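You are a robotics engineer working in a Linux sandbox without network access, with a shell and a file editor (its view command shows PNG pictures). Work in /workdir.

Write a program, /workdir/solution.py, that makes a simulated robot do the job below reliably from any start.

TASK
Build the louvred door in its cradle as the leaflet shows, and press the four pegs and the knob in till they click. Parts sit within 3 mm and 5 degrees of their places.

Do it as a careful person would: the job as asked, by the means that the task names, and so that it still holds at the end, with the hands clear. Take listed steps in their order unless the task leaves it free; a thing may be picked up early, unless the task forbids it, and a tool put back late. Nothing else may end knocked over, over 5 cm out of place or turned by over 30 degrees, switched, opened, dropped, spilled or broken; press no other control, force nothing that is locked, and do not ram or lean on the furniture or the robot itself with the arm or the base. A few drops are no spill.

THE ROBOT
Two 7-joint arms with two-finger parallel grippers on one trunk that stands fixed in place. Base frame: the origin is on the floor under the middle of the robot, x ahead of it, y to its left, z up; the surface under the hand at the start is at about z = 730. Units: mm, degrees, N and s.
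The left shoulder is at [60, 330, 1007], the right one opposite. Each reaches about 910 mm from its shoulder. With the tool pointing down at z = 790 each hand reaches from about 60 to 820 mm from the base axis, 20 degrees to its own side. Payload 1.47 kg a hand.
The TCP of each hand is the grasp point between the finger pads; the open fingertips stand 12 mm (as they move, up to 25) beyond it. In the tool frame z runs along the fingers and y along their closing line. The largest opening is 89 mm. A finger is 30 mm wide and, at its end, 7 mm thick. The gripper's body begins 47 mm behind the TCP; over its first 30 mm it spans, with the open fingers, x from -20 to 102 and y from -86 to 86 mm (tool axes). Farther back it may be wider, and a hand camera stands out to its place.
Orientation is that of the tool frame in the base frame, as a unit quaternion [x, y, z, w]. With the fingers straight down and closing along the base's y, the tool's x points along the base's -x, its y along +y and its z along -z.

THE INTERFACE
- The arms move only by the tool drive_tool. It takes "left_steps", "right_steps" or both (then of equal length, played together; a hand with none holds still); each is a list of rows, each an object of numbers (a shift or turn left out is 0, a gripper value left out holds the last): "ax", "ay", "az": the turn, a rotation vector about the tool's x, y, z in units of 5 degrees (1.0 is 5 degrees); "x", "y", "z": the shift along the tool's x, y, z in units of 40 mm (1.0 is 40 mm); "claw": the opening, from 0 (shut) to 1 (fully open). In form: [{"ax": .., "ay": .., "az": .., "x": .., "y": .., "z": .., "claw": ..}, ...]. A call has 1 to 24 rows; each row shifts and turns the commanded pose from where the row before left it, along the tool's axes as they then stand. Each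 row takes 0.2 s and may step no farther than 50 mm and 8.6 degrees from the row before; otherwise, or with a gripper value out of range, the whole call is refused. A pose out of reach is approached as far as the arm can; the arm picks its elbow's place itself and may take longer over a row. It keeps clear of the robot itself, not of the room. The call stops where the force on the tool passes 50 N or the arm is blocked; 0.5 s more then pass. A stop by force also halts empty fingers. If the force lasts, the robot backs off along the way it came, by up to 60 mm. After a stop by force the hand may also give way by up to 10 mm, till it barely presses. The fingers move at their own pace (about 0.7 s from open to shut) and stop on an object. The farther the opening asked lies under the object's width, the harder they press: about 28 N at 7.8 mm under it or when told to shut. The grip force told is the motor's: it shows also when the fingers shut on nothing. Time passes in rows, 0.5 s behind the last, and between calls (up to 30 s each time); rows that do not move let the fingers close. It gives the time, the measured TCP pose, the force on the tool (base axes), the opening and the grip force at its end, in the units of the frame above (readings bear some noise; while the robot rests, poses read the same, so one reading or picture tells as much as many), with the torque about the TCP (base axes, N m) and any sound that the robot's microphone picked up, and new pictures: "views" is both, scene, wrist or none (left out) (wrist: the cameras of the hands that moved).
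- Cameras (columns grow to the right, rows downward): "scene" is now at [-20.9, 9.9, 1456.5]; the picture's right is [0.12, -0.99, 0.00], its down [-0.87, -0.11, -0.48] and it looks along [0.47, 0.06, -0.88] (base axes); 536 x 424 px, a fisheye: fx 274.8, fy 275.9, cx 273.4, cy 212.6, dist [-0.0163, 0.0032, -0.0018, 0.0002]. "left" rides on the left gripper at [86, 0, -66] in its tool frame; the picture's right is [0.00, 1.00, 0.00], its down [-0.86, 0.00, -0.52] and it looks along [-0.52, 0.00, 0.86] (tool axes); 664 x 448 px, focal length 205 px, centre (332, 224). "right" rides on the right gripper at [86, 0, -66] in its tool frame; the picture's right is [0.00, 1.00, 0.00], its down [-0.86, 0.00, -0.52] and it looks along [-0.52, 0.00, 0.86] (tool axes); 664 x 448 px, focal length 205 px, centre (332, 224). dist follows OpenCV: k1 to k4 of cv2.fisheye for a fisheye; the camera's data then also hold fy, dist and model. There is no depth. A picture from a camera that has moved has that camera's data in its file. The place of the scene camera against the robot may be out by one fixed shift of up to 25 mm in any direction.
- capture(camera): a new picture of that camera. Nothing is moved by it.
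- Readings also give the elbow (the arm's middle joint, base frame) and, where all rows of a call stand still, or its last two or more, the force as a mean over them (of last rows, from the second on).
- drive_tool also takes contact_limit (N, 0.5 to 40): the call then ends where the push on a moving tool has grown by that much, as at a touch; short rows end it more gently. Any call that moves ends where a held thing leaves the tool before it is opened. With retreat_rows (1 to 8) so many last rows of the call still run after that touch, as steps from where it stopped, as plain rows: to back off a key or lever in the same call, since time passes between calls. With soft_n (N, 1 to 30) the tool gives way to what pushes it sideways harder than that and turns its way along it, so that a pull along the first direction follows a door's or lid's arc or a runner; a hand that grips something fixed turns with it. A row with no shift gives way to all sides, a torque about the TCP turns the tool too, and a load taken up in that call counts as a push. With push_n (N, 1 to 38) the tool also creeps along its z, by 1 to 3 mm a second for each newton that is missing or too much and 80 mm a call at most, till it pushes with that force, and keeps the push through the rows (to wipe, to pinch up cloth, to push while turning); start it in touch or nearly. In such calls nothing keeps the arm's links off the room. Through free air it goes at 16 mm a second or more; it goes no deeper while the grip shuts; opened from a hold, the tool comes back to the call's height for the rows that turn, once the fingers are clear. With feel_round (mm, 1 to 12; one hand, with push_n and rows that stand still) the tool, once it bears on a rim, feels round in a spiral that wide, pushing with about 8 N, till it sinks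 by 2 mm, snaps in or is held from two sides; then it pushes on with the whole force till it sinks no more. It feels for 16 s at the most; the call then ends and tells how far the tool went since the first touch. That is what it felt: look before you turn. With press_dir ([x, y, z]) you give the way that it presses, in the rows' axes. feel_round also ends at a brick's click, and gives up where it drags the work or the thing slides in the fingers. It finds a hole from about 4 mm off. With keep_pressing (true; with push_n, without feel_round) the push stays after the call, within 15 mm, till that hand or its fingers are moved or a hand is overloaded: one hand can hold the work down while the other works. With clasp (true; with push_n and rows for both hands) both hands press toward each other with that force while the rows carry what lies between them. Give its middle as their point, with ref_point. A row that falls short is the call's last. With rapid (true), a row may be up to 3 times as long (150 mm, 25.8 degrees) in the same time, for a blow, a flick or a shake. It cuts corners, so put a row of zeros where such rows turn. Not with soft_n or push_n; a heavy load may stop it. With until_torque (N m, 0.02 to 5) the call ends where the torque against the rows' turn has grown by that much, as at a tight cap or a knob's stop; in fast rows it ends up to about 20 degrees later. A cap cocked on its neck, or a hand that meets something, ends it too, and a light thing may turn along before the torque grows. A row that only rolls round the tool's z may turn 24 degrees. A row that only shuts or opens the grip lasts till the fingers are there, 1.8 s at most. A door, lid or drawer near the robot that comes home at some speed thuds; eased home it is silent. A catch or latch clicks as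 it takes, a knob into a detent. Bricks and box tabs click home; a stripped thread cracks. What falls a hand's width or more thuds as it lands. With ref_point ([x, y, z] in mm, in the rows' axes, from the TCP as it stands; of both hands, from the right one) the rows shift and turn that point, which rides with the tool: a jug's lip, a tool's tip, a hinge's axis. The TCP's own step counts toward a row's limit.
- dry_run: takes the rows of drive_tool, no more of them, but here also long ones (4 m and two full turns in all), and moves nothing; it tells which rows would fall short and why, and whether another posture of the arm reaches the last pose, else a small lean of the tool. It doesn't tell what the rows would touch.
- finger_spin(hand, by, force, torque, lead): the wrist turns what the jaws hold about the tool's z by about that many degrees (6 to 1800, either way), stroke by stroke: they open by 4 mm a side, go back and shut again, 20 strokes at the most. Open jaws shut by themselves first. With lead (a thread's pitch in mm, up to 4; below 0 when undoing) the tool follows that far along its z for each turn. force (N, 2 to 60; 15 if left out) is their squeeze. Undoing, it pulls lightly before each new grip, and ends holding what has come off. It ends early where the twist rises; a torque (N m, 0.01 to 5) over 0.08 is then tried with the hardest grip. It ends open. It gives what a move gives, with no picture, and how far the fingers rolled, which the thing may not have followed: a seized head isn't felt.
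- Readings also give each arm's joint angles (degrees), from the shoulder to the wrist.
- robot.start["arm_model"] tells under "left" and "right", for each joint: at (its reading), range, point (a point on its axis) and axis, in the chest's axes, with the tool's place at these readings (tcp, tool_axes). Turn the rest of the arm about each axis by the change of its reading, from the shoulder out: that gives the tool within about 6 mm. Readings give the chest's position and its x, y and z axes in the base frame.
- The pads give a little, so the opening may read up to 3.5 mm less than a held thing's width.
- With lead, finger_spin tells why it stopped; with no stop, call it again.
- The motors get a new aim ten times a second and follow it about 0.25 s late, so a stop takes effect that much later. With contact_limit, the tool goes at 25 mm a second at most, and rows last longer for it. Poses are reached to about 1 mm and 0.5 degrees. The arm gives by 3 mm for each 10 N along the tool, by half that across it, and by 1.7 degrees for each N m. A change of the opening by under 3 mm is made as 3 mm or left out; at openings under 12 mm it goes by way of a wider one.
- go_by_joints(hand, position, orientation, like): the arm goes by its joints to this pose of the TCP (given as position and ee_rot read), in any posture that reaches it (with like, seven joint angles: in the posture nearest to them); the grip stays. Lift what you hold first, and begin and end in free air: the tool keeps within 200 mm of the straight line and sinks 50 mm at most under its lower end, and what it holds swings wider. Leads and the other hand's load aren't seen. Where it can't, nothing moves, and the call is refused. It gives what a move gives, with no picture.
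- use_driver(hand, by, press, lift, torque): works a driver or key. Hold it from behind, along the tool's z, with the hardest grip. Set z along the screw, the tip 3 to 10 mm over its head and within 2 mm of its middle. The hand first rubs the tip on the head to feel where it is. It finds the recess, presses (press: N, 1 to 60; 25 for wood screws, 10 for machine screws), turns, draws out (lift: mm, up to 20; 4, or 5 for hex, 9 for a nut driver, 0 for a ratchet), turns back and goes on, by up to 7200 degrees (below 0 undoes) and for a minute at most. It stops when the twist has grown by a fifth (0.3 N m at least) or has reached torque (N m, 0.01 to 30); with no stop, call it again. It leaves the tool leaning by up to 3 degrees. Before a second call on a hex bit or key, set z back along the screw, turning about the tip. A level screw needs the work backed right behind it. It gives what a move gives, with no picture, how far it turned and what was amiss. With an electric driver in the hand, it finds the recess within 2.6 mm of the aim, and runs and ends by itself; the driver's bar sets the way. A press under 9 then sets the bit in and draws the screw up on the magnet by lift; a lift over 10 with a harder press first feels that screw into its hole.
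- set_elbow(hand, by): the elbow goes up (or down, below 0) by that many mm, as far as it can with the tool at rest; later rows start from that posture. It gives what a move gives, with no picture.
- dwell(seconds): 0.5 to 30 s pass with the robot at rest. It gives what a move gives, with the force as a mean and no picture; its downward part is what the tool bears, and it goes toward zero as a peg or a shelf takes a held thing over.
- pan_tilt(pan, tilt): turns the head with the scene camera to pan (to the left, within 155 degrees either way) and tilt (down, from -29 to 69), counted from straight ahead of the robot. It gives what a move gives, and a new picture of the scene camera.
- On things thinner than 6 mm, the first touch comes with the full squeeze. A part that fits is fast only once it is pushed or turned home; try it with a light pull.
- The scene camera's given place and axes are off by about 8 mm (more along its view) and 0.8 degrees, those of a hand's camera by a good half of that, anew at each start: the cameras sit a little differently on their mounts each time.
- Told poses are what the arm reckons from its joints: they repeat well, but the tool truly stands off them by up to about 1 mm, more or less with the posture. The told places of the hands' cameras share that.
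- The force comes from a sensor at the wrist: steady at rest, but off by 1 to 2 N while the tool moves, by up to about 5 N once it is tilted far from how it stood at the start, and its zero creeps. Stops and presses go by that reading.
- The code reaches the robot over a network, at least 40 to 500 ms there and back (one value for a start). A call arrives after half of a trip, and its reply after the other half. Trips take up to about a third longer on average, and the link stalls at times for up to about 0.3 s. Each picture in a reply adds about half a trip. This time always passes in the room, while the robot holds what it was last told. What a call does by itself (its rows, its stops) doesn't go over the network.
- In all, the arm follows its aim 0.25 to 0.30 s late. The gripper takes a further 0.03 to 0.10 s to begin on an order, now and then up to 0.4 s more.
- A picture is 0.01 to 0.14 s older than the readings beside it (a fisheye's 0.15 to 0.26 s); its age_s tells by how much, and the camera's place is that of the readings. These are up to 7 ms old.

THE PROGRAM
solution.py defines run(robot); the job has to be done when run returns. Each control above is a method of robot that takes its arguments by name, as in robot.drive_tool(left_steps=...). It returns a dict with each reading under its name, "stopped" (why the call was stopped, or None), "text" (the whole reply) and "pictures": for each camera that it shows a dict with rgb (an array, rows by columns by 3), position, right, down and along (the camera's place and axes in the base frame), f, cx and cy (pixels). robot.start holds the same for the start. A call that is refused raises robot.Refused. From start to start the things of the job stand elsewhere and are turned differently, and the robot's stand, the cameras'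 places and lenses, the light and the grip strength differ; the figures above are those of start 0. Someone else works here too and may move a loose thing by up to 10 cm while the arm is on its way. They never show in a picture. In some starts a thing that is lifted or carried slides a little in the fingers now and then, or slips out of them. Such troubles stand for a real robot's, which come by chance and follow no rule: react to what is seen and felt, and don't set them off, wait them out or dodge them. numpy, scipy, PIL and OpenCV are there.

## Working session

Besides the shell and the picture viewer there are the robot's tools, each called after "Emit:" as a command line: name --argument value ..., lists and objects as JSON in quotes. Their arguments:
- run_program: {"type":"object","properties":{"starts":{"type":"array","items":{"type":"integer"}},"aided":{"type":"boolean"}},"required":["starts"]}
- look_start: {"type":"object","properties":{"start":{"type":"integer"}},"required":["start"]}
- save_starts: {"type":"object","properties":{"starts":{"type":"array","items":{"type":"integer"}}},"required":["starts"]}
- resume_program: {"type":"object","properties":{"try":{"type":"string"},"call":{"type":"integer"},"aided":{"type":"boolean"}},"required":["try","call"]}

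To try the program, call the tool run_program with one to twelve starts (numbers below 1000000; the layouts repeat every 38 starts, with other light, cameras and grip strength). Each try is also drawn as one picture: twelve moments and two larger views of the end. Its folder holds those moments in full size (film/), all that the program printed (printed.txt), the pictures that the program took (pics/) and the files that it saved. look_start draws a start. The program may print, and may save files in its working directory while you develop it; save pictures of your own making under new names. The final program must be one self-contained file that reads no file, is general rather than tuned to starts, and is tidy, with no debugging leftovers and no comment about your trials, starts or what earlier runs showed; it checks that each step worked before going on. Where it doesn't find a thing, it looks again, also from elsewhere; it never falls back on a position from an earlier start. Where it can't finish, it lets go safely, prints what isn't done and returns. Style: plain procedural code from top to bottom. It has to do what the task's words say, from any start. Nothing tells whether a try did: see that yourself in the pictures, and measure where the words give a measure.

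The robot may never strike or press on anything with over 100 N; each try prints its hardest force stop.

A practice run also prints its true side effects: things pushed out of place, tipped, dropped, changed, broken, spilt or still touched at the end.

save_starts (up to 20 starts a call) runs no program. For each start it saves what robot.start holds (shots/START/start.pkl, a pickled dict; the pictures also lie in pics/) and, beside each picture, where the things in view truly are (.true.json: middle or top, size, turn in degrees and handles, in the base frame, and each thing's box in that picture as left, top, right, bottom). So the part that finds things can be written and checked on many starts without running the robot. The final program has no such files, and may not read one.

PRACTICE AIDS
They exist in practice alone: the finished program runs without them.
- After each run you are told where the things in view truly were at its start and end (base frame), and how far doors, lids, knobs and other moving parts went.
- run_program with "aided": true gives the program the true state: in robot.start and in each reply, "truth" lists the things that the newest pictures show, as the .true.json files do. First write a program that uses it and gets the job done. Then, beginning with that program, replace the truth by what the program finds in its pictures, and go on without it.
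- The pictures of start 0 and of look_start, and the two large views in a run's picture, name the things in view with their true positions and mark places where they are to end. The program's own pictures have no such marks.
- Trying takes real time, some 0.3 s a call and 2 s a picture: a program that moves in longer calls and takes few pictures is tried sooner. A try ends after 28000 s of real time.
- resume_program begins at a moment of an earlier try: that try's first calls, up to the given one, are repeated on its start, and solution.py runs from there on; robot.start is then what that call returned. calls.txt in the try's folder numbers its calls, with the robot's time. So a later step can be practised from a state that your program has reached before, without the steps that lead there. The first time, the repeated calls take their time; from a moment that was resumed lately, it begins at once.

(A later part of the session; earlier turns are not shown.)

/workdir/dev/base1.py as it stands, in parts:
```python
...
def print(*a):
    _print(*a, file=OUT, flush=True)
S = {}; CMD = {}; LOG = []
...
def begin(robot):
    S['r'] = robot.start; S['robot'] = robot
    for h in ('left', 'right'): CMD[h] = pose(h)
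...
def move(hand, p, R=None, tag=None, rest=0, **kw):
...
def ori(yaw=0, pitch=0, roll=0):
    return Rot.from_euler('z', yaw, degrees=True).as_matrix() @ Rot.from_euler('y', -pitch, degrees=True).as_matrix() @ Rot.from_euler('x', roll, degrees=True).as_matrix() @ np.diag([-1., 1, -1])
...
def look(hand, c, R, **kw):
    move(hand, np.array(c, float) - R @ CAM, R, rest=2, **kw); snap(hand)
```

View /workdir/viz/s0.png

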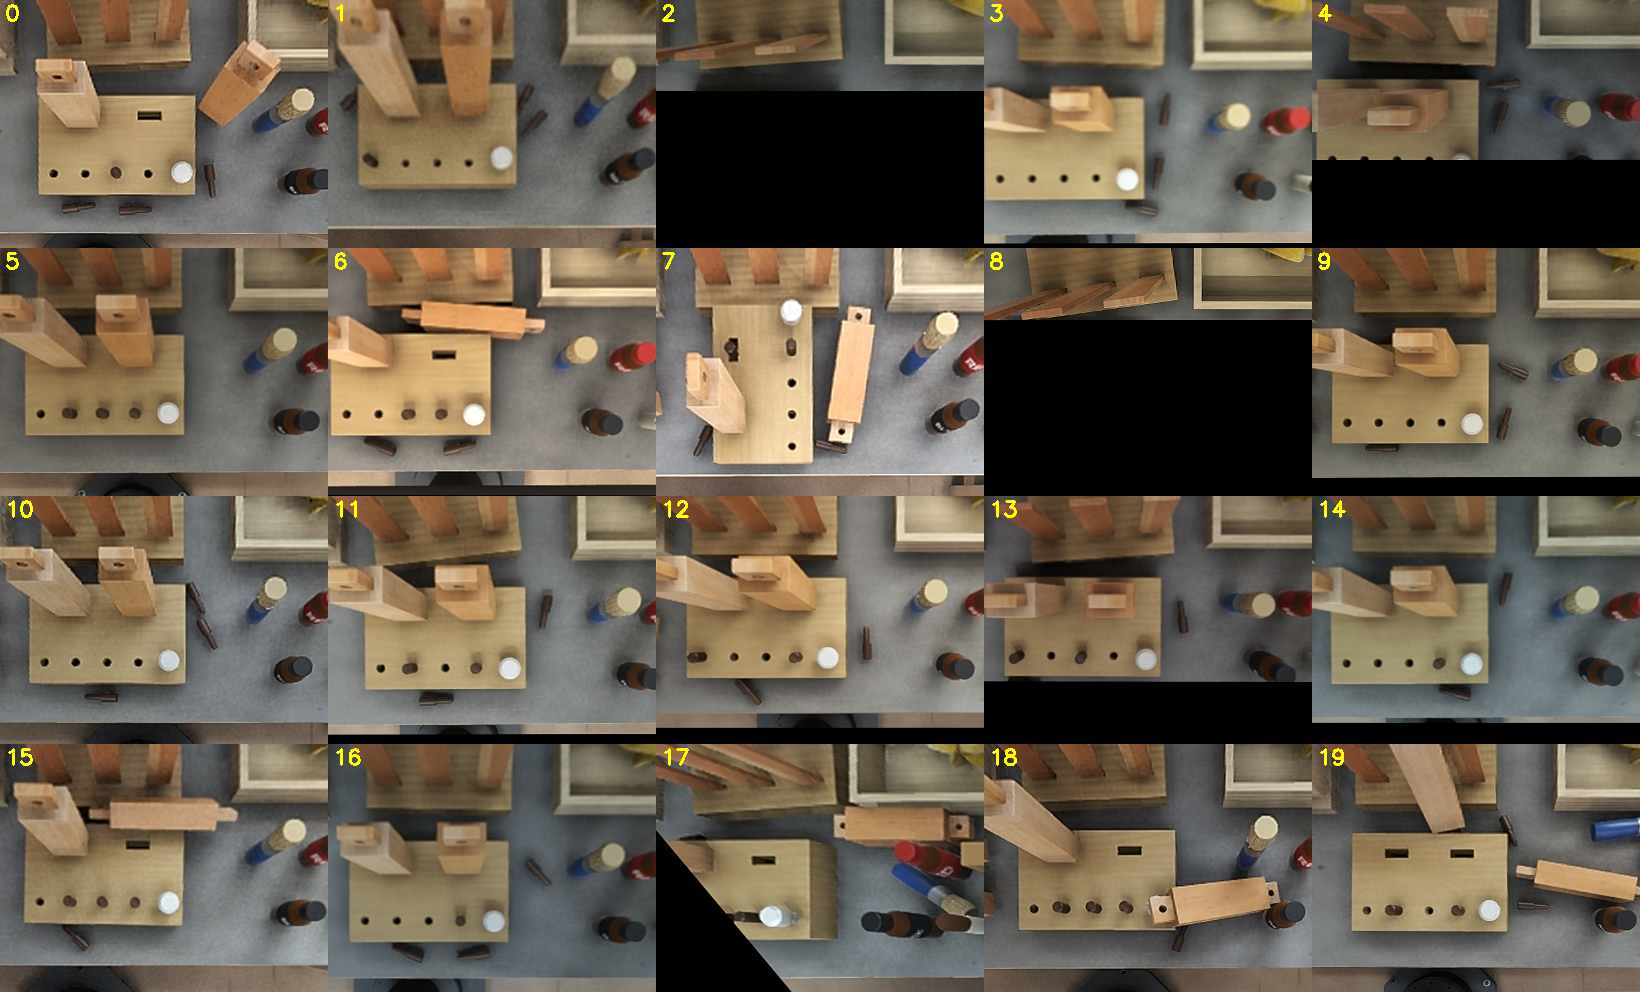

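View /workdir/viz/s20.png

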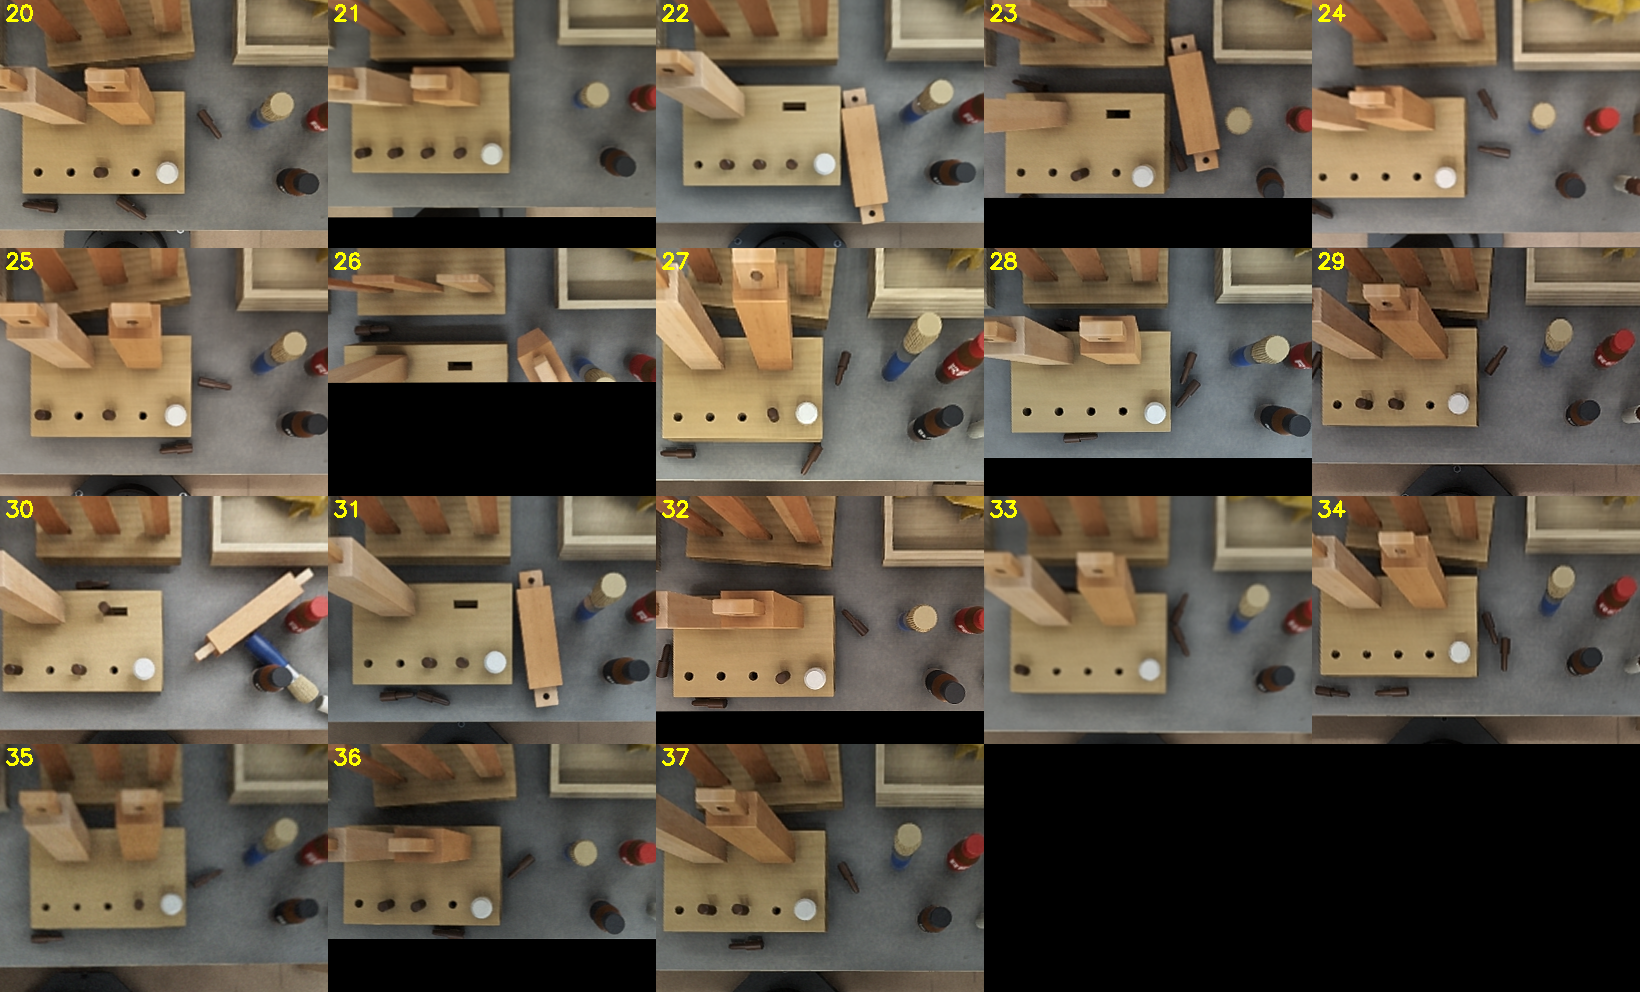

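```bash
cd /workdir
cat > dev/e6.py <<'EOF'
def run(robot):
    begin(robot)
    for h, s in (('right', -1), ('left', 1)):
        p = CMD[h][0].copy(); p[2] = 1100
        move(h, p, claw=0)
        move(h, [330, 430 * s, 1100], ori(60 * s), tag='park'); print(S['r'][h + '_joint angles'])
    for c, yaw in (((300, 330), 25), ((300, 130), 25), ((450, 130), 25), ((450, 330), 25), ((430, 120), 90), ((560, 200), 160)):
        look('left', c + (1100,), ori(yaw, -15)); print(S['r']['left_joint angles'])
    move('left', [330, 430, 1100], ori(60), tag='park')
    for c, yaw in (((280, -240), -25), ((280, -20), -25), ((470, -20), -25), ((470, -240), -25), ((400, 0), -90), ((560, -100), -160)):
        look('right', c + (1100,), ori(yaw, -15)); print(S['r']['right_joint angles'])
EOF
cat dev/base1.py dev/e6.py > solution.py
```

```text
(no output)
```

Emit:
run_program --starts '[0,1,6,7,15,17,18,19,23,30,33,35]' --aided true

```text
start 0: the program ran to its end; ended at 47 s after 29 calls; force stops 0; side effects: none; picture: runs/009_start0/film.png
truly, at the start (base frame, mm): hinge stile middle [377.0, 256.0, 763.0], turned -80.0 degrees; knob stile middle [310.0, 244.0, 763.0], turned -80.0 degrees; tenoned rail middle [390.0, -70.0, 820.0], turned -90.0 degrees; tenoned rail middle [401.0, -232.0, 814.0], turned -127.0 degrees; louvre slat middle [482.0, -51.0, 808.0], turned -87.0 degrees; louvre slat middle [485.0, -111.0, 808.0], turned -87.0 degrees; louvre slat middle [488.0, -171.0, 808.0], turned -87.0 degrees; louvre slat middle [552.0, -48.0, 808.0], turned -87.0 degrees; louvre slat middle [555.0, -108.0, 808.0], turned -87.0 degrees; louvre slat middle [558.0, -168.0, 808.0], turned -87.0 degrees; louvre slat middle [622.0, -45.0, 808.0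], turned -87.0 degrees; louvre slat middle [625.0, -105.0, 808.0], turned -87.0 degrees; louvre slat middle [628.0, -165.0, 808.0], turned -87.0 degrees; walnut peg middle [276.0, -133.0, 736.0], turned -87.0 degrees; walnut peg middle [279.0, -60.0, 736.0], turned -83.0 degrees; walnut peg middle [320.0, -110.0, 759.0], turned 90.0 degrees
truly, at the end (base frame, mm): hinge stile middle [377.0, 256.0, 763.0], turned -80.0 degrees; knob stile middle [310.0, 244.0, 763.0], turned -80.0 degrees; tenoned rail middle [390.0, -70.0, 820.0], turned -90.0 degrees; tenoned rail middle [401.0, -232.0, 814.0], turned -127.0 degrees; louvre slat middle [482.0, -51.0, 808.0], turned -87.0 degrees; louvre slat middle [485.0, -111.0, 808.0], turned -87.0 degrees; louvre slat middle [488.0, -171.0, 808.0], turned -87.0 degrees; louvre slat middle [552.0, -48.0, 808.0], turned -87.0 degrees; louvre slat middle [555.0, -108.0, 808.0], turned -87.0 degrees; louvre slat middle [558.0, -168.0, 808.0], turned -87.0 degrees; louvre slat middle [622.0, -45.0, 808.0], turned -87.0 degrees; louvre slat middle [625.0, -105.0, 808.0], turned -87.0 degrees; louvre slat middle [628.0, -165.0, 808.0], turned -87.0 degrees; walnut peg middle [276.0, -133.0, 736.0], turned -87.0 degrees; walnut peg middle [279.0, -60.0, 736.0], turned -83.0 degrees; walnut peg middle [320.0, -110.0, 759.0], turned 90.0 degrees

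start 1: the program ran to its end; ended at 49 s after 29 calls; force stops 0; side effects: none; picture: runs/009_start1/film.png
truly, at the start (base frame, mm): hinge stile middle [482.0, 220.0, 763.0], turned -82.0 degrees; knob stile middle [415.0, 211.0, 763.0], turned -82.0 degrees; tenoned rail middle [490.0, -120.0, 820.0], turned -90.0 degrees; tenoned rail middle [490.0, -200.0, 820.0], turned -90.0 degrees; louvre slat middle [580.0, -105.0, 808.0], turned -90.0 degrees; louvre slat middle [580.0, -165.0, 808.0], turned -90.0 degrees; louvre slat middle [580.0, -225.0, 808.0], turned -90.0 degrees; louvre slat middle [650.0, -105.0, 808.0], turned -90.0 degrees; louvre slat middle [650.0, -165.0, 808.0], turned -90.0 degrees; louvre slat middle [650.0, -225.0, 808.0], turned -90.0 degrees; louvre slat middle [720.0, -105.0, 808.0], turned -90.0 degrees; louvre slat middle [720.0, -165.0, 808.0], turned -90.0 degrees; louvre slat middle [720.0, -225.0, 808.0], turned -90.0 degrees; walnut peg middle [420.0, -84.0, 759.0], turned 90.0 degrees; walnut peg middle [513.0, -49.0, 736.0], turned -42.0 degrees; walnut peg middle [476.0, -281.0, 736.0], turned 137.0 degrees
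truly, at the end (base frame, mm): hinge stile middle [482.0, 220.0, 763.0], turned -82.0 degrees; knob stile middle [415.0, 211.0, 763.0], turned -82.0 degrees; tenoned rail middle [490.0, -120.0, 820.0], turned -90.0 degrees; tenoned rail middle [490.0, -200.0, 820.0], turned -90.0 degrees; louvre slat middle [580.0, -105.0, 808.0], turned -90.0 degrees; louvre slat middle [580.0, -165.0, 808.0], turned -90.0 degrees; louvre slat middle [580.0, -225.0, 808.0], turned -90.0 degrees; louvre slat middle [650.0, -105.0, 808.0], turned -90.0 degrees; louvre slat middle [650.0, -165.0, 808.0], turned -90.0 degrees; louvre slat middle [650.0, -225.0, 808.0], turned -90.0 degrees; louvre slat middle [720.0, -105.0, 808.0], turned -90.0 degrees; louvre slat middle [720.0, -165.0, 808.0], turned -90.0 degrees; louvre slat middle [720.0, -225.0, 808.0], turned -90.0 degrees; walnut peg middle [420.0, -84.0, 759.0], turned 90.0 degrees; walnut peg middle [513.0, -49.0, 736.0], turned -42.0 degrees; walnut peg middle [476.0, -281.0, 736.0], turned 137.0 degrees

start 6: the program ran to its end; ended at 41 s after 29 calls; force stops 0; side effects: none; picture: runs/009_start6/film.png
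truly, at the start (base frame, mm): hinge stile middle [322.0, 312.0, 763.0], turned -88.0 degrees; knob stile middle [254.0, 310.0, 763.0], turned -88.0 degrees; tenoned rail middle [340.0, 30.0, 820.0], turned -90.0 degrees; tenoned rail middle [382.0, -85.0, 750.0], turned -95.0 degrees; louvre slat middle [432.0, 16.0, 808.0], turned -88.0 degrees; louvre slat middle [433.0, -44.0, 808.0], turned -88.0 degrees; louvre slat middle [435.0, -104.0, 808.0], turned -88.0 degrees; louvre slat middle [502.0, 18.0, 808.0], turned -88.0 degrees; louvre slat middle [503.0, -42.0, 808.0], turned -88.0 degrees; louvre slat middle [505.0, -102.0, 808.0], turned -88.0 degrees; louvre slat middle [572.0, 20.0, 808.0], turned -88.0 degrees; louvre slat middle [573.0, -40.0, 808.0], turned -88.0 degrees; louvre slat middle [575.0, -100.0, 808.0], turned -88.0 degrees; walnut peg middle [228.0, 35.0, 736.0], turned 68.0 degrees; walnut peg middle [226.0, -66.0, 736.0], turned -77.0 degrees; walnut peg middle [270.0, -10.0, 759.0], turned 90.0 degrees
truly, at the end (base frame, mm): hinge stile middle [322.0, 312.0, 763.0], turned -88.0 degrees; knob stile middle [254.0, 310.0, 763.0], turned -88.0 degrees; tenoned rail middle [340.0, 30.0, 820.0], turned -90.0 degrees; tenoned rail middle [382.0, -85.0, 750.0], turned -95.0 degrees; louvre slat middle [432.0, 16.0, 808.0], turned -88.0 degrees; louvre slat middle [433.0, -44.0, 808.0], turned -88.0 degrees; louvre slat middle [435.0, -104.0, 808.0], turned -88.0 degrees; louvre slat middle [502.0, 18.0, 808.0], turned -88.0 degrees; louvre slat middle [503.0, -42.0, 808.0], turned -88.0 degrees; louvre slat middle [505.0, -102.0, 808.0], turned -88.0 degrees; louvre slat middle [572.0, 20.0, 808.0], turned -88.0 degrees; louvre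 slat middle [573.0, -40.0, 808.0], turned -88.0 degrees; louvre slat middle [575.0, -100.0, 808.0], turned -88.0 degrees; walnut peg middle [228.0, 35.0, 736.0], turned 68.0 degrees; walnut peg middle [226.0, -66.0, 736.0], turned -77.0 degrees; walnut peg middle [270.0, -10.0, 759.0], turned 90.0 degrees

start 7: the program ran to its end; ended at 46 s after 29 calls; force stops 0; side effects: none; picture: runs/009_start7/film.png
truly, at the start (base frame, mm): hinge stile middle [475.0, 148.0, 763.0], turned -81.0 degrees; knob stile middle [408.0, 137.0, 763.0], turned -81.0 degrees; tenoned rail middle [415.0, -124.0, 820.0], turned 0.0 degrees; tenoned rail middle [469.0, -267.0, 744.0], turned 81.0 degrees; louvre slat middle [580.0, -105.0, 808.0], turned -90.0 degrees; louvre slat middle [580.0, -165.0, 808.0], turned -90.0 degrees; louvre slat middle [580.0, -225.0, 808.0], turned -90.0 degrees; louvre slat middle [650.0, -105.0, 808.0], turned -90.0 degrees; louvre slat middle [650.0, -165.0, 808.0], turned -90.0 degrees; louvre slat middle [650.0, -225.0, 808.0], turned -90.0 degrees; louvre slat middle [720.0, -105.0, 808.0], turned -90.0 degrees; louvre slat middle [720.0, -165.0, 808.0], turned -90.0 degrees; louvre slat middle [720.0, -225.0, 808.0], turned -90.0 degrees; walnut peg middle [388.0, -79.0, 736.0], turned 153.0 degrees; walnut peg middle [381.0, -244.0, 736.0], turned -106.0 degrees; walnut peg middle [490.0, -125.0, 759.0], turned 86.0 degrees
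truly, at the end (base frame, mm): hinge stile middle [475.0, 148.0, 763.0], turned -81.0 degrees; knob stile middle [408.0, 137.0, 763.0], turned -81.0 degrees; tenoned rail middle [415.0, -124.0, 820.0], turned 0.0 degrees; tenoned rail middle [469.0, -267.0, 744.0], turned 81.0 degrees; louvre slat middle [580.0, -105.0, 808.0], turned -90.0 degrees; louvre slat middle [580.0, -165.0, 808.0], turned -90.0 degrees; louvre slat middle [580.0, -225.0, 808.0], turned -90.0 degrees; louvre slat middle [650.0, -105.0, 808.0], turned -90.0 degrees; louvre slat middle [650.0, -165.0, 808.0], turned -90.0 degrees; louvre slat middle [650.0, -225.0, 808.0], turned -90.0 degrees; louvre slat middle [720.0, -105.0, 808.0], turned -90.0 degrees; louvre slat middle [720.0, -165.0, 808.0], turned -90.0 degrees; louvre slat middle [720.0, -225.0, 808.0], turned -90.0 degrees; walnut peg middle [388.0, -79.0, 736.0], turned 153.0 degrees; walnut peg middle [381.0, -244.0, 736.0], turned -106.0 degrees; walnut peg middle [490.0, -125.0, 759.0], turned 86.0 degrees

start 15: the program ran to its end; ended at 42 s after 29 calls; force stops 0; side effects: none; picture: runs/009_start15/film.png
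truly, at the start (base frame, mm): hinge stile middle [419.0, 193.0, 763.0], turned -90.0 degrees; knob stile middle [351.0, 192.0, 763.0], turned -90.0 degrees; tenoned rail middle [444.0, -115.0, 820.0], turned -91.0 degrees; tenoned rail middle [478.0, -224.0, 769.0], turned 180.0 degrees; louvre slat middle [522.0, -100.0, 808.0], turned -90.0 degrees; louvre slat middle [522.0, -160.0, 808.0], turned -90.0 degrees; louvre slat middle [522.0, -220.0, 808.0], turned -90.0 degrees; louvre slat middle [592.0, -100.0, 808.0], turned -90.0 degrees; louvre slat middle [592.0, -160.0, 808.0], turned -90.0 degrees; louvre slat middle [592.0, -220.0, 808.0], turned -90.0 degrees; louvre slat middle [662.0, -101.0, 808.0], turned -90.0 degrees; louvre slat middle [662.0, -161.0, 808.0], turned -90.0 degrees; louvre slat middle [662.0, -221.0, 808.0], turned -90.0 degrees; walnut peg middle [332.0, -116.0, 736.0], turned 137.0 degrees; walnut peg middle [374.0, -116.0, 759.0], turned 89.0 degrees; walnut peg middle [373.0, -154.0, 759.0], turned 89.0 degrees
truly, at the end (base frame, mm): hinge stile middle [419.0, 193.0, 763.0], turned -90.0 degrees; knob stile middle [351.0, 192.0, 763.0], turned -90.0 degrees; tenoned rail middle [444.0, -115.0, 820.0], turned -91.0 degrees; tenoned rail middle [478.0, -224.0, 769.0], turned 180.0 degrees; louvre slat middle [522.0, -100.0, 808.0], turned -90.0 degrees; louvre slat middle [522.0, -160.0, 808.0], turned -90.0 degrees; louvre slat middle [522.0, -220.0, 808.0], turned -90.0 degrees; louvre slat middle [592.0, -100.0, 808.0], turned -90.0 degrees; louvre slat middle [592.0, -160.0, 808.0], turned -90.0 degrees; louvre slat middle [592.0, -220.0, 808.0], turned -90.0 degrees; louvre slat middle [662.0, -101.0, 808.0], turned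 -90.0 degrees; louvre slat middle [662.0, -161.0, 808.0], turned -90.0 degrees; louvre slat middle [662.0, -221.0, 808.0], turned -90.0 degrees; walnut peg middle [332.0, -116.0, 736.0], turned 137.0 degrees; walnut peg middle [374.0, -116.0, 759.0], turned 89.0 degrees; walnut peg middle [373.0, -154.0, 759.0], turned 89.0 degrees

start 17: the program ran to its end; ended at 51 s after 29 calls; force stops 0; side effects: none; picture: runs/009_start17/film.png
truly, at the start (base frame, mm): hinge stile middle [476.0, 335.0, 763.0], turned -100.0 degrees; knob stile middle [409.0, 348.0, 763.0], turned -100.0 degrees; tenoned rail middle [490.0, -20.0, 820.0], turned -90.0 degrees; tenoned rail middle [535.0, -256.0, 744.0], turned 179.0 degrees; louvre slat middle [581.0, -31.0, 808.0], turned -86.0 degrees; louvre slat middle [585.0, -91.0, 808.0], turned -86.0 degrees; louvre slat middle [589.0, -151.0, 808.0], turned -86.0 degrees; louvre slat middle [651.0, -27.0, 808.0], turned -86.0 degrees; louvre slat middle [655.0, -86.0, 808.0], turned -86.0 degrees; louvre slat middle [659.0, -146.0, 808.0], turned -86.0 degrees; louvre slat middle [720.0, -22.0, 808.0], turned -86.0 degrees; louvre slat middle [725.0, -82.0, 808.0], turned -86.0 degrees; louvre slat middle [729.0, -142.0, 808.0], turned -86.0 degrees; walnut peg middle [521.0, 32.0, 736.0], turned -171.0 degrees; walnut peg middle [382.0, 23.0, 736.0], turned -93.0 degrees; walnut peg middle [420.0, -60.0, 759.0], turned 90.0 degrees
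truly, at the end (base frame, mm): hinge stile middle [476.0, 335.0, 763.0], turned -100.0 degrees; knob stile middle [409.0, 348.0, 763.0], turned -100.0 degrees; tenoned rail middle [490.0, -20.0, 820.0], turned -90.0 degrees; tenoned rail middle [535.0, -256.0, 744.0], turned 179.0 degrees; louvre slat middle [581.0, -31.0, 808.0], turned -86.0 degrees; louvre slat middle [585.0, -91.0, 808.0], turned -86.0 degrees; louvre slat middle [589.0, -151.0, 808.0], turned -86.0 degrees; louvre slat middle [651.0, -27.0, 808.0], turned -86.0 degrees; louvre slat middle [655.0, -86.0, 808.0], turned -86.0 degrees; louvre slat middle [659.0, -146.0, 808.0], turned -86.0 degrees; louvre slat middle [720.0, -22.0, 808.0], turned -86.0 degrees; louvre slat middle [725.0, -82.0, 808.0], turned -86.0 degrees; louvre slat middle [729.0, -142.0, 808.0], turned -86.0 degrees; walnut peg middle [521.0, 32.0, 736.0], turned -171.0 degrees; walnut peg middle [382.0, 23.0, 736.0], turned -93.0 degrees; walnut peg middle [420.0, -60.0, 759.0], turned 90.0 degrees

start 18: the program ran to its end; ended at 43 s after 29 calls; force stops 0; side effects: none; picture: runs/009_start18/film.png
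truly, at the start (base frame, mm): hinge stile middle [429.0, 150.0, 763.0], turned -84.0 degrees; knob stile middle [361.0, 143.0, 763.0], turned -84.0 degrees; tenoned rail middle [440.0, -120.0, 820.0], turned -90.0 degrees; tenoned rail middle [378.0, -308.0, 764.0], turned -169.0 degrees; louvre slat middle [532.0, -94.0, 808.0], turned -88.0 degrees; louvre slat middle [535.0, -154.0, 808.0], turned -88.0 degrees; louvre slat middle [537.0, -214.0, 808.0], turned -88.0 degrees; louvre slat middle [602.0, -91.0, 808.0], turned -88.0 degrees; louvre slat middle [605.0, -151.0, 808.0], turned -88.0 degrees; louvre slat middle [607.0, -211.0, 808.0], turned -88.0 degrees; louvre slat middle [672.0, -88.0, 808.0], turned -88.0 degrees; louvre slat middle [675.0, -148.0, 808.0], turned -88.0 degrees; louvre slat middle [677.0, -208.0, 808.0], turned -88.0 degrees; walnut peg middle [338.0, -260.0, 736.0], turned -20.0 degrees; walnut peg middle [370.0, -122.0, 759.0], turned 90.0 degrees; walnut peg middle [370.0, -160.0, 759.0], turned 90.0 degrees
truly, at the end (base frame, mm): hinge stile middle [429.0, 150.0, 763.0], turned -84.0 degrees; knob stile middle [361.0, 143.0, 763.0], turned -84.0 degrees; tenoned rail middle [440.0, -120.0, 820.0], turned -90.0 degrees; tenoned rail middle [378.0, -308.0, 764.0], turned -169.0 degrees; louvre slat middle [532.0, -94.0, 808.0], turned -88.0 degrees; louvre slat middle [535.0, -154.0, 808.0], turned -88.0 degrees; louvre slat middle [537.0, -214.0, 808.0], turned -88.0 degrees; louvre slat middle [602.0, -91.0, 808.0], turned -88.0 degrees; louvre slat middle [605.0, -151.0, 808.0], turned -88.0 degrees; louvre slat middle [607.0, -211.0, 808.0], turned -88.0 degrees; louvre slat middle [672.0, -88.0, 808.0], turned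 -88.0 degrees; louvre slat middle [675.0, -148.0, 808.0], turned -88.0 degrees; louvre slat middle [677.0, -208.0, 808.0], turned -88.0 degrees; walnut peg middle [338.0, -260.0, 736.0], turned -20.0 degrees; walnut peg middle [370.0, -122.0, 759.0], turned 90.0 degrees; walnut peg middle [370.0, -160.0, 759.0], turned 90.0 degrees

start 19: the program ran to its end; ended at 46 s after 29 calls; force stops 0; side effects: none; picture: runs/009_start19/film.png
truly, at the start (base frame, mm): hinge stile middle [427.0, 182.0, 763.0], turned -87.0 degrees; knob stile middle [359.0, 178.0, 763.0], turned -87.0 degrees; tenoned rail middle [504.0, -229.0, 810.0], turned -76.0 degrees; tenoned rail middle [407.0, -399.0, 750.0], turned 30.0 degrees; louvre slat middle [533.0, -142.0, 808.0], turned -89.0 degrees; louvre slat middle [538.0, -201.0, 809.0], turned -89.0 degrees; louvre slat middle [534.0, -262.0, 808.0], turned -89.0 degrees; louvre slat middle [603.0, -141.0, 808.0], turned -89.0 degrees; louvre slat middle [604.0, -201.0, 808.0], turned -89.0 degrees; louvre slat middle [605.0, -261.0, 808.0], turned -89.0 degrees; louvre slat middle [673.0, -140.0, 808.0], turned -89.0 degrees; louvre slat middle [674.0, -200.0, 808.0], turned -89.0 degrees; louvre slat middle [675.0, -260.0, 808.0], turned -89.0 degrees; walnut peg middle [476.0, -306.0, 736.0], turned -155.0 degrees; walnut peg middle [370.0, -172.0, 759.0], turned 90.0 degrees; walnut peg middle [377.0, -339.0, 736.0], turned -94.0 degrees
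truly, at the end (base frame, mm): hinge stile middle [427.0, 182.0, 763.0], turned -87.0 degrees; knob stile middle [359.0, 178.0, 763.0], turned -87.0 degrees; tenoned rail middle [504.0, -229.0, 810.0], turned -76.0 degrees; tenoned rail middle [407.0, -399.0, 750.0], turned 30.0 degrees; louvre slat middle [533.0, -142.0, 808.0], turned -89.0 degrees; louvre slat middle [538.0, -201.0, 809.0], turned -89.0 degrees; louvre slat middle [534.0, -262.0, 808.0], turned -89.0 degrees; louvre slat middle [603.0, -141.0, 808.0], turned -89.0 degrees; louvre slat middle [604.0, -201.0, 808.0], turned -89.0 degrees; louvre slat middle [605.0, -261.0, 808.0], turned -89.0 degrees; louvre slat middle [673.0, -140.0, 808.0], turned -89.0 degrees; louvre slat middle [674.0, -200.0, 808.0], turned -89.0 degrees; louvre slat middle [675.0, -260.0, 808.0], turned -89.0 degrees; walnut peg middle [476.0, -306.0, 736.0], turned -155.0 degrees; walnut peg middle [370.0, -172.0, 759.0], turned 90.0 degrees; walnut peg middle [377.0, -339.0, 736.0], turned -94.0 degrees

start 23: the program ran to its end; ended at 38 s after 29 calls; force stops 0; side effects: none; picture: runs/009_start23/film.png
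truly, at the start (base frame, mm): hinge stile middle [374.0, 175.0, 763.0], turned -100.0 degrees; knob stile middle [307.0, 187.0, 763.0], turned -100.0 degrees; tenoned rail middle [390.0, -120.0, 820.0], turned -90.0 degrees; tenoned rail middle [404.0, -290.0, 744.0], turned -79.0 degrees; louvre slat middle [480.0, -105.0, 808.0], turned -90.0 degrees; louvre slat middle [480.0, -165.0, 808.0], turned -90.0 degrees; louvre slat middle [480.0, -225.0, 808.0], turned -90.0 degrees; louvre slat middle [550.0, -105.0, 808.0], turned -90.0 degrees; louvre slat middle [550.0, -165.0, 808.0], turned -90.0 degrees; louvre slat middle [550.0, -225.0, 808.0], turned -90.0 degrees; louvre slat middle [620.0, -105.0, 808.0], turned -90.0 degrees; louvre slat middle [620.0, -165.0, 808.0], turned -90.0 degrees; louvre slat middle [620.0, -225.0, 808.0], turned -90.0 degrees; walnut peg middle [426.0, -77.0, 736.0], turned 77.0 degrees; walnut peg middle [273.0, -83.0, 736.0], turned -126.0 degrees; walnut peg middle [320.0, -160.0, 759.0], turned 90.0 degrees
truly, at the end (base frame, mm): hinge stile middle [374.0, 175.0, 763.0], turned -100.0 degrees; knob stile middle [307.0, 187.0, 763.0], turned -100.0 degrees; tenoned rail middle [390.0, -120.0, 820.0], turned -90.0 degrees; tenoned rail middle [404.0, -290.0, 744.0], turned -79.0 degrees; louvre slat middle [480.0, -105.0, 808.0], turned -90.0 degrees; louvre slat middle [480.0, -165.0, 808.0], turned -90.0 degrees; louvre slat middle [480.0, -225.0, 808.0], turned -90.0 degrees; louvre slat middle [550.0, -105.0, 808.0], turned -90.0 degrees; louvre slat middle [550.0, -165.0, 808.0], turned -90.0 degrees; louvre slat middle [550.0, -225.0, 808.0], turned -90.0 degrees; louvre slat middle [620.0, -105.0, 808.0],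 turned -90.0 degrees; louvre slat middle [620.0, -165.0, 808.0], turned -90.0 degrees; louvre slat middle [620.0, -225.0, 808.0], turned -90.0 degrees; walnut peg middle [426.0, -77.0, 736.0], turned 77.0 degrees; walnut peg middle [273.0, -83.0, 736.0], turned -126.0 degrees; walnut peg middle [320.0, -160.0, 759.0], turned 90.0 degrees

start 30: the program ran to its end; ended at 41 s after 29 calls; force stops 0; side effects: none; picture: runs/009_start30/film.png
truly, at the start (base frame, mm): hinge stile middle [434.0, 331.0, 763.0], turned -101.0 degrees; knob stile middle [367.0, 344.0, 763.0], turned -101.0 degrees; tenoned rail middle [440.0, -20.0, 820.0], turned -90.0 degrees; tenoned rail middle [435.0, -263.0, 750.0], turned 146.0 degrees; louvre slat middle [538.0, -30.0, 808.0], turned -90.0 degrees; louvre slat middle [538.0, -90.0, 808.0], turned -90.0 degrees; louvre slat middle [538.0, -150.0, 808.0], turned -90.0 degrees; louvre slat middle [608.0, -30.0, 808.0], turned -90.0 degrees; louvre slat middle [608.0, -90.0, 808.0], turned -90.0 degrees; louvre slat middle [608.0, -150.0, 808.0], turned -90.0 degrees; louvre slat middle [678.0, -31.0, 808.0], turned -90.0 degrees; louvre slat middle [678.0, -91.0, 808.0], turned -90.0 degrees; louvre slat middle [678.0, -151.0, 808.0], turned -90.0 degrees; walnut peg middle [370.0, 16.0, 759.0], turned 90.0 degrees; walnut peg middle [480.0, -66.0, 736.0], turned -84.0 degrees; walnut peg middle [370.0, -60.0, 759.0], turned 90.0 degrees
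truly, at the end (base frame, mm): hinge stile middle [434.0, 331.0, 763.0], turned -101.0 degrees; knob stile middle [367.0, 344.0, 763.0], turned -101.0 degrees; tenoned rail middle [440.0, -20.0, 820.0], turned -90.0 degrees; tenoned rail middle [435.0, -263.0, 750.0], turned 146.0 degrees; louvre slat middle [538.0, -30.0, 808.0], turned -90.0 degrees; louvre slat middle [538.0, -90.0, 808.0], turned -90.0 degrees; louvre slat middle [538.0, -150.0, 808.0], turned -90.0 degrees; louvre slat middle [608.0, -30.0, 808.0], turned -90.0 degrees; louvre slat middle [608.0, -90.0, 808.0], turned -90.0 degrees; louvre slat middle [608.0, -150.0, 808.0], turned -90.0 degrees; louvre slat middle [678.0, -31.0, 808.0], turned -90.0 degrees; louvre slat middle [678.0, -91.0, 808.0], turned -90.0 degrees; louvre slat middle [678.0, -151.0, 808.0], turned -90.0 degrees; walnut peg middle [370.0, 16.0, 759.0], turned 90.0 degrees; walnut peg middle [480.0, -66.0, 736.0], turned -84.0 degrees; walnut peg middle [370.0, -60.0, 759.0], turned 90.0 degrees

start 33: the program ran to its end; ended at 39 s after 29 calls; force stops 0; side effects: none; picture: runs/009_start33/film.png
truly, at the start (base frame, mm): hinge stile middle [372.0, 273.0, 763.0], turned -95.0 degrees; knob stile middle [304.0, 280.0, 763.0], turned -95.0 degrees; tenoned rail middle [390.0, -20.0, 820.0], turned -90.0 degrees; tenoned rail middle [390.0, -100.0, 820.0], turned -90.0 degrees; louvre slat middle [492.0, -10.0, 808.0], turned -91.0 degrees; louvre slat middle [491.0, -70.0, 808.0], turned -91.0 degrees; louvre slat middle [491.0, -130.0, 808.0], turned -91.0 degrees; louvre slat middle [562.0, -10.0, 808.0], turned -91.0 degrees; louvre slat middle [561.0, -70.0, 808.0], turned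 -91.0 degrees; louvre slat middle [561.0, -130.0, 808.0], turned -91.0 degrees; louvre slat middle [632.0, -11.0, 808.0], turned -91.0 degrees; louvre slat middle [631.0, -71.0, 808.0], turned -91.0 degrees; louvre slat middle [631.0, -131.0, 808.0], turned -91.0 degrees; walnut peg middle [320.0, 16.0, 759.0], turned 90.0 degrees; walnut peg middle [426.0, -34.0, 736.0], turned -94.0 degrees; walnut peg middle [405.0, -172.0, 736.0], turned -25.0 degrees
truly, at the end (base frame, mm): hinge stile middle [372.0, 273.0, 763.0], turned -95.0 degrees; knob stile middle [304.0, 280.0, 763.0], turned -95.0 degrees; tenoned rail middle [390.0, -20.0, 820.0], turned -90.0 degrees; tenoned rail middle [390.0, -100.0, 820.0], turned -90.0 degrees; louvre slat middle [492.0, -10.0, 808.0], turned -91.0 degrees; louvre slat middle [491.0, -70.0, 808.0], turned -91.0 degrees; louvre slat middle [491.0, -130.0, 808.0], turned -91.0 degrees; louvre slat middle [562.0, -10.0, 808.0], turned -91.0 degrees; louvre slat middle [561.0, -70.0, 808.0], turned -91.0 degrees; louvre slat middle [561.0, -130.0, 808.0], turned -91.0 degrees; louvre slat middle [632.0, -11.0, 808.0], turned -91.0 degrees; louvre slat middle [631.0, -71.0, 808.0], turned -91.0 degrees; louvre slat middle [631.0, -131.0, 808.0], turned -91.0 degrees; walnut peg middle [320.0, 16.0, 759.0], turned 90.0 degrees; walnut peg middle [426.0, -34.0, 736.0], turned -94.0 degrees; walnut peg middle [405.0, -172.0, 736.0], turned -25.0 degrees

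start 35: the program ran to its end; ended at 46 s after 29 calls; force stops 0; side effects: none; picture: runs/009_start35/film.png
truly, at the start (base frame, mm): hinge stile middle [406.0, 228.0, 763.0], turned -91.0 degrees; knob stile middle [338.0, 229.0, 763.0], turned -91.0 degrees; tenoned rail middle [440.0, -120.0, 820.0], turned -90.0 degrees; tenoned rail middle [440.0, -200.0, 820.0], turned -90.0 degrees; louvre slat middle [530.0, -105.0, 808.0], turned -90.0 degrees; louvre slat middle [530.0, -165.0, 808.0], turned -90.0 degrees; louvre slat middle [530.0, -225.0, 808.0], turned -90.0 degrees; louvre slat middle [600.0, -105.0, 808.0], turned -90.0 degrees; louvre slat middle [600.0, -165.0, 808.0], turned -90.0 degrees; louvre slat middle [600.0, -225.0, 808.0], turned -90.0 degrees; louvre slat middle [670.0, -105.0, 808.0], turned -90.0 degrees; louvre slat middle [670.0, -165.0, 808.0], turned -90.0 degrees; louvre slat middle [670.0, -225.0, 808.0], turned -90.0 degrees; walnut peg middle [480.0, -82.0, 736.0], turned 78.0 degrees; walnut peg middle [332.0, -79.0, 736.0], turned -89.0 degrees; walnut peg middle [408.0, -286.0, 736.0], turned -63.0 degrees
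truly, at the end (base frame, mm): hinge stile middle [406.0, 228.0, 763.0], turned -91.0 degrees; knob stile middle [338.0, 229.0, 763.0], turned -91.0 degrees; tenoned rail middle [440.0, -120.0, 820.0], turned -90.0 degrees; tenoned rail middle [440.0, -200.0, 820.0], turned -90.0 degrees; louvre slat middle [530.0, -105.0, 808.0], turned -90.0 degrees; louvre slat middle [530.0, -165.0, 808.0], turned -90.0 degrees; louvre slat middle [530.0, -225.0, 808.0], turned -90.0 degrees; louvre slat middle [600.0, -105.0, 808.0], turned -90.0 degrees; louvre slat middle [600.0, -165.0, 808.0], turned -90.0 degrees; louvre slat middle [600.0, -225.0, 808.0], turned -90.0 degrees; louvre slat middle [670.0, -105.0, 808.0], turned -90.0 degrees; louvre slat middle [670.0, -165.0, 808.0], turned -90.0 degrees; louvre slat middle [670.0, -225.0, 808.0], turned -90.0 degrees; walnut peg middle [480.0, -82.0, 736.0], turned 78.0 degrees; walnut peg middle [332.0, -79.0, 736.0], turned -89.0 degrees; walnut peg middle [408.0, -286.0, 736.0], turned -63.0 degrees
```

```bash
cd /workdir; ls runs; D=$(ls -d runs/* | tail -1); cat $D/out.txt | cut -c1-220
```

```text
002_start1
004_start0
005_start0
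006_start0
007_start0
008_start0
009_start0
009_start1
009_start15
009_start17
009_start18
009_start19
009_start23
009_start30
009_start33
009_start35
009_start6
009_start7
park t=3.8 [ 329.3 -430.3 1100.3] F=[0.4, 0.5, 0.0] M=[-0.07, 0.07, -0.01] w=0.0/22.7 dp=[-0.7 -0.3  0.3] dr=[ 0.26 -0.02 -0.26]
[44.3, -52.9, -36.3, 124.9, -28.4, 100.4, -104.9]
park t=7.9 [ 330.1  430.1 1099.8] F=[-0.5, -0.1, 0.0] M=[0.01, -0.07, 0.0] w=0.0/22.9 dp=[ 0.1  0.1 -0.2] dr=[-0.3  -0.17  0.  ]
[14.6, -40.9, -22.5, 126.8, -14.3, 91.7, -123.1]
pic 0 left
[30.0, -26.5, -32.0, 128.9, -6.8, 87.8, -151.6]
pic 1 left
[40.5, -18.1, -15.9, 126.1, 6.8, 81.2, -130.9]
pic 2 left
[35.3, 11.1, -21.5, 95.2, 13.3, 86.7, -143.5]
pic 3 left
[21.0, 7.8, -29.1, 99.1, 7.9, 88.7, -164.6]
pic 4 left
[30.6, -19.3, -15.2, 130.0, 10.6, 65.0, -78.1]
pic 5 left
[15.8, -15.9, -2.5, 130.1, 1.5, 50.8, -7.5]
park t=28.4 [ 330.2  429.7 1100.2] F=[0.1, -0.1, -0.3] M=[0.02, 0.0, 0.0] w=0.0/22.7 dp=[ 0.2 -0.3  0.2] dr=[-0.16  0.04 -0.1 ]
pic 6 right
[68.5, -44.0, -46.6, 132.5, -17.7, 89.9, -120.2]
pic 7 right
[88.4, -15.4, -45.8, 120.2, 3.1, 76.2, -111.6]
pic 8 right
[62.3, 31.3, -52.1, 77.4, 33.2, 95.0, -143.8]
pic 9 right
[56.7, 19.3, -62.5, 94.3, 21.7, 91.6, -163.9]
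pic 10 right
[73.1, -19.7, -36.9, 128.2, 0.4, 58.7, -53.2]
pic 11 right
[54.4, -10.7, -26.9, 124.0, -8.4, 50.9, 11.6]
```

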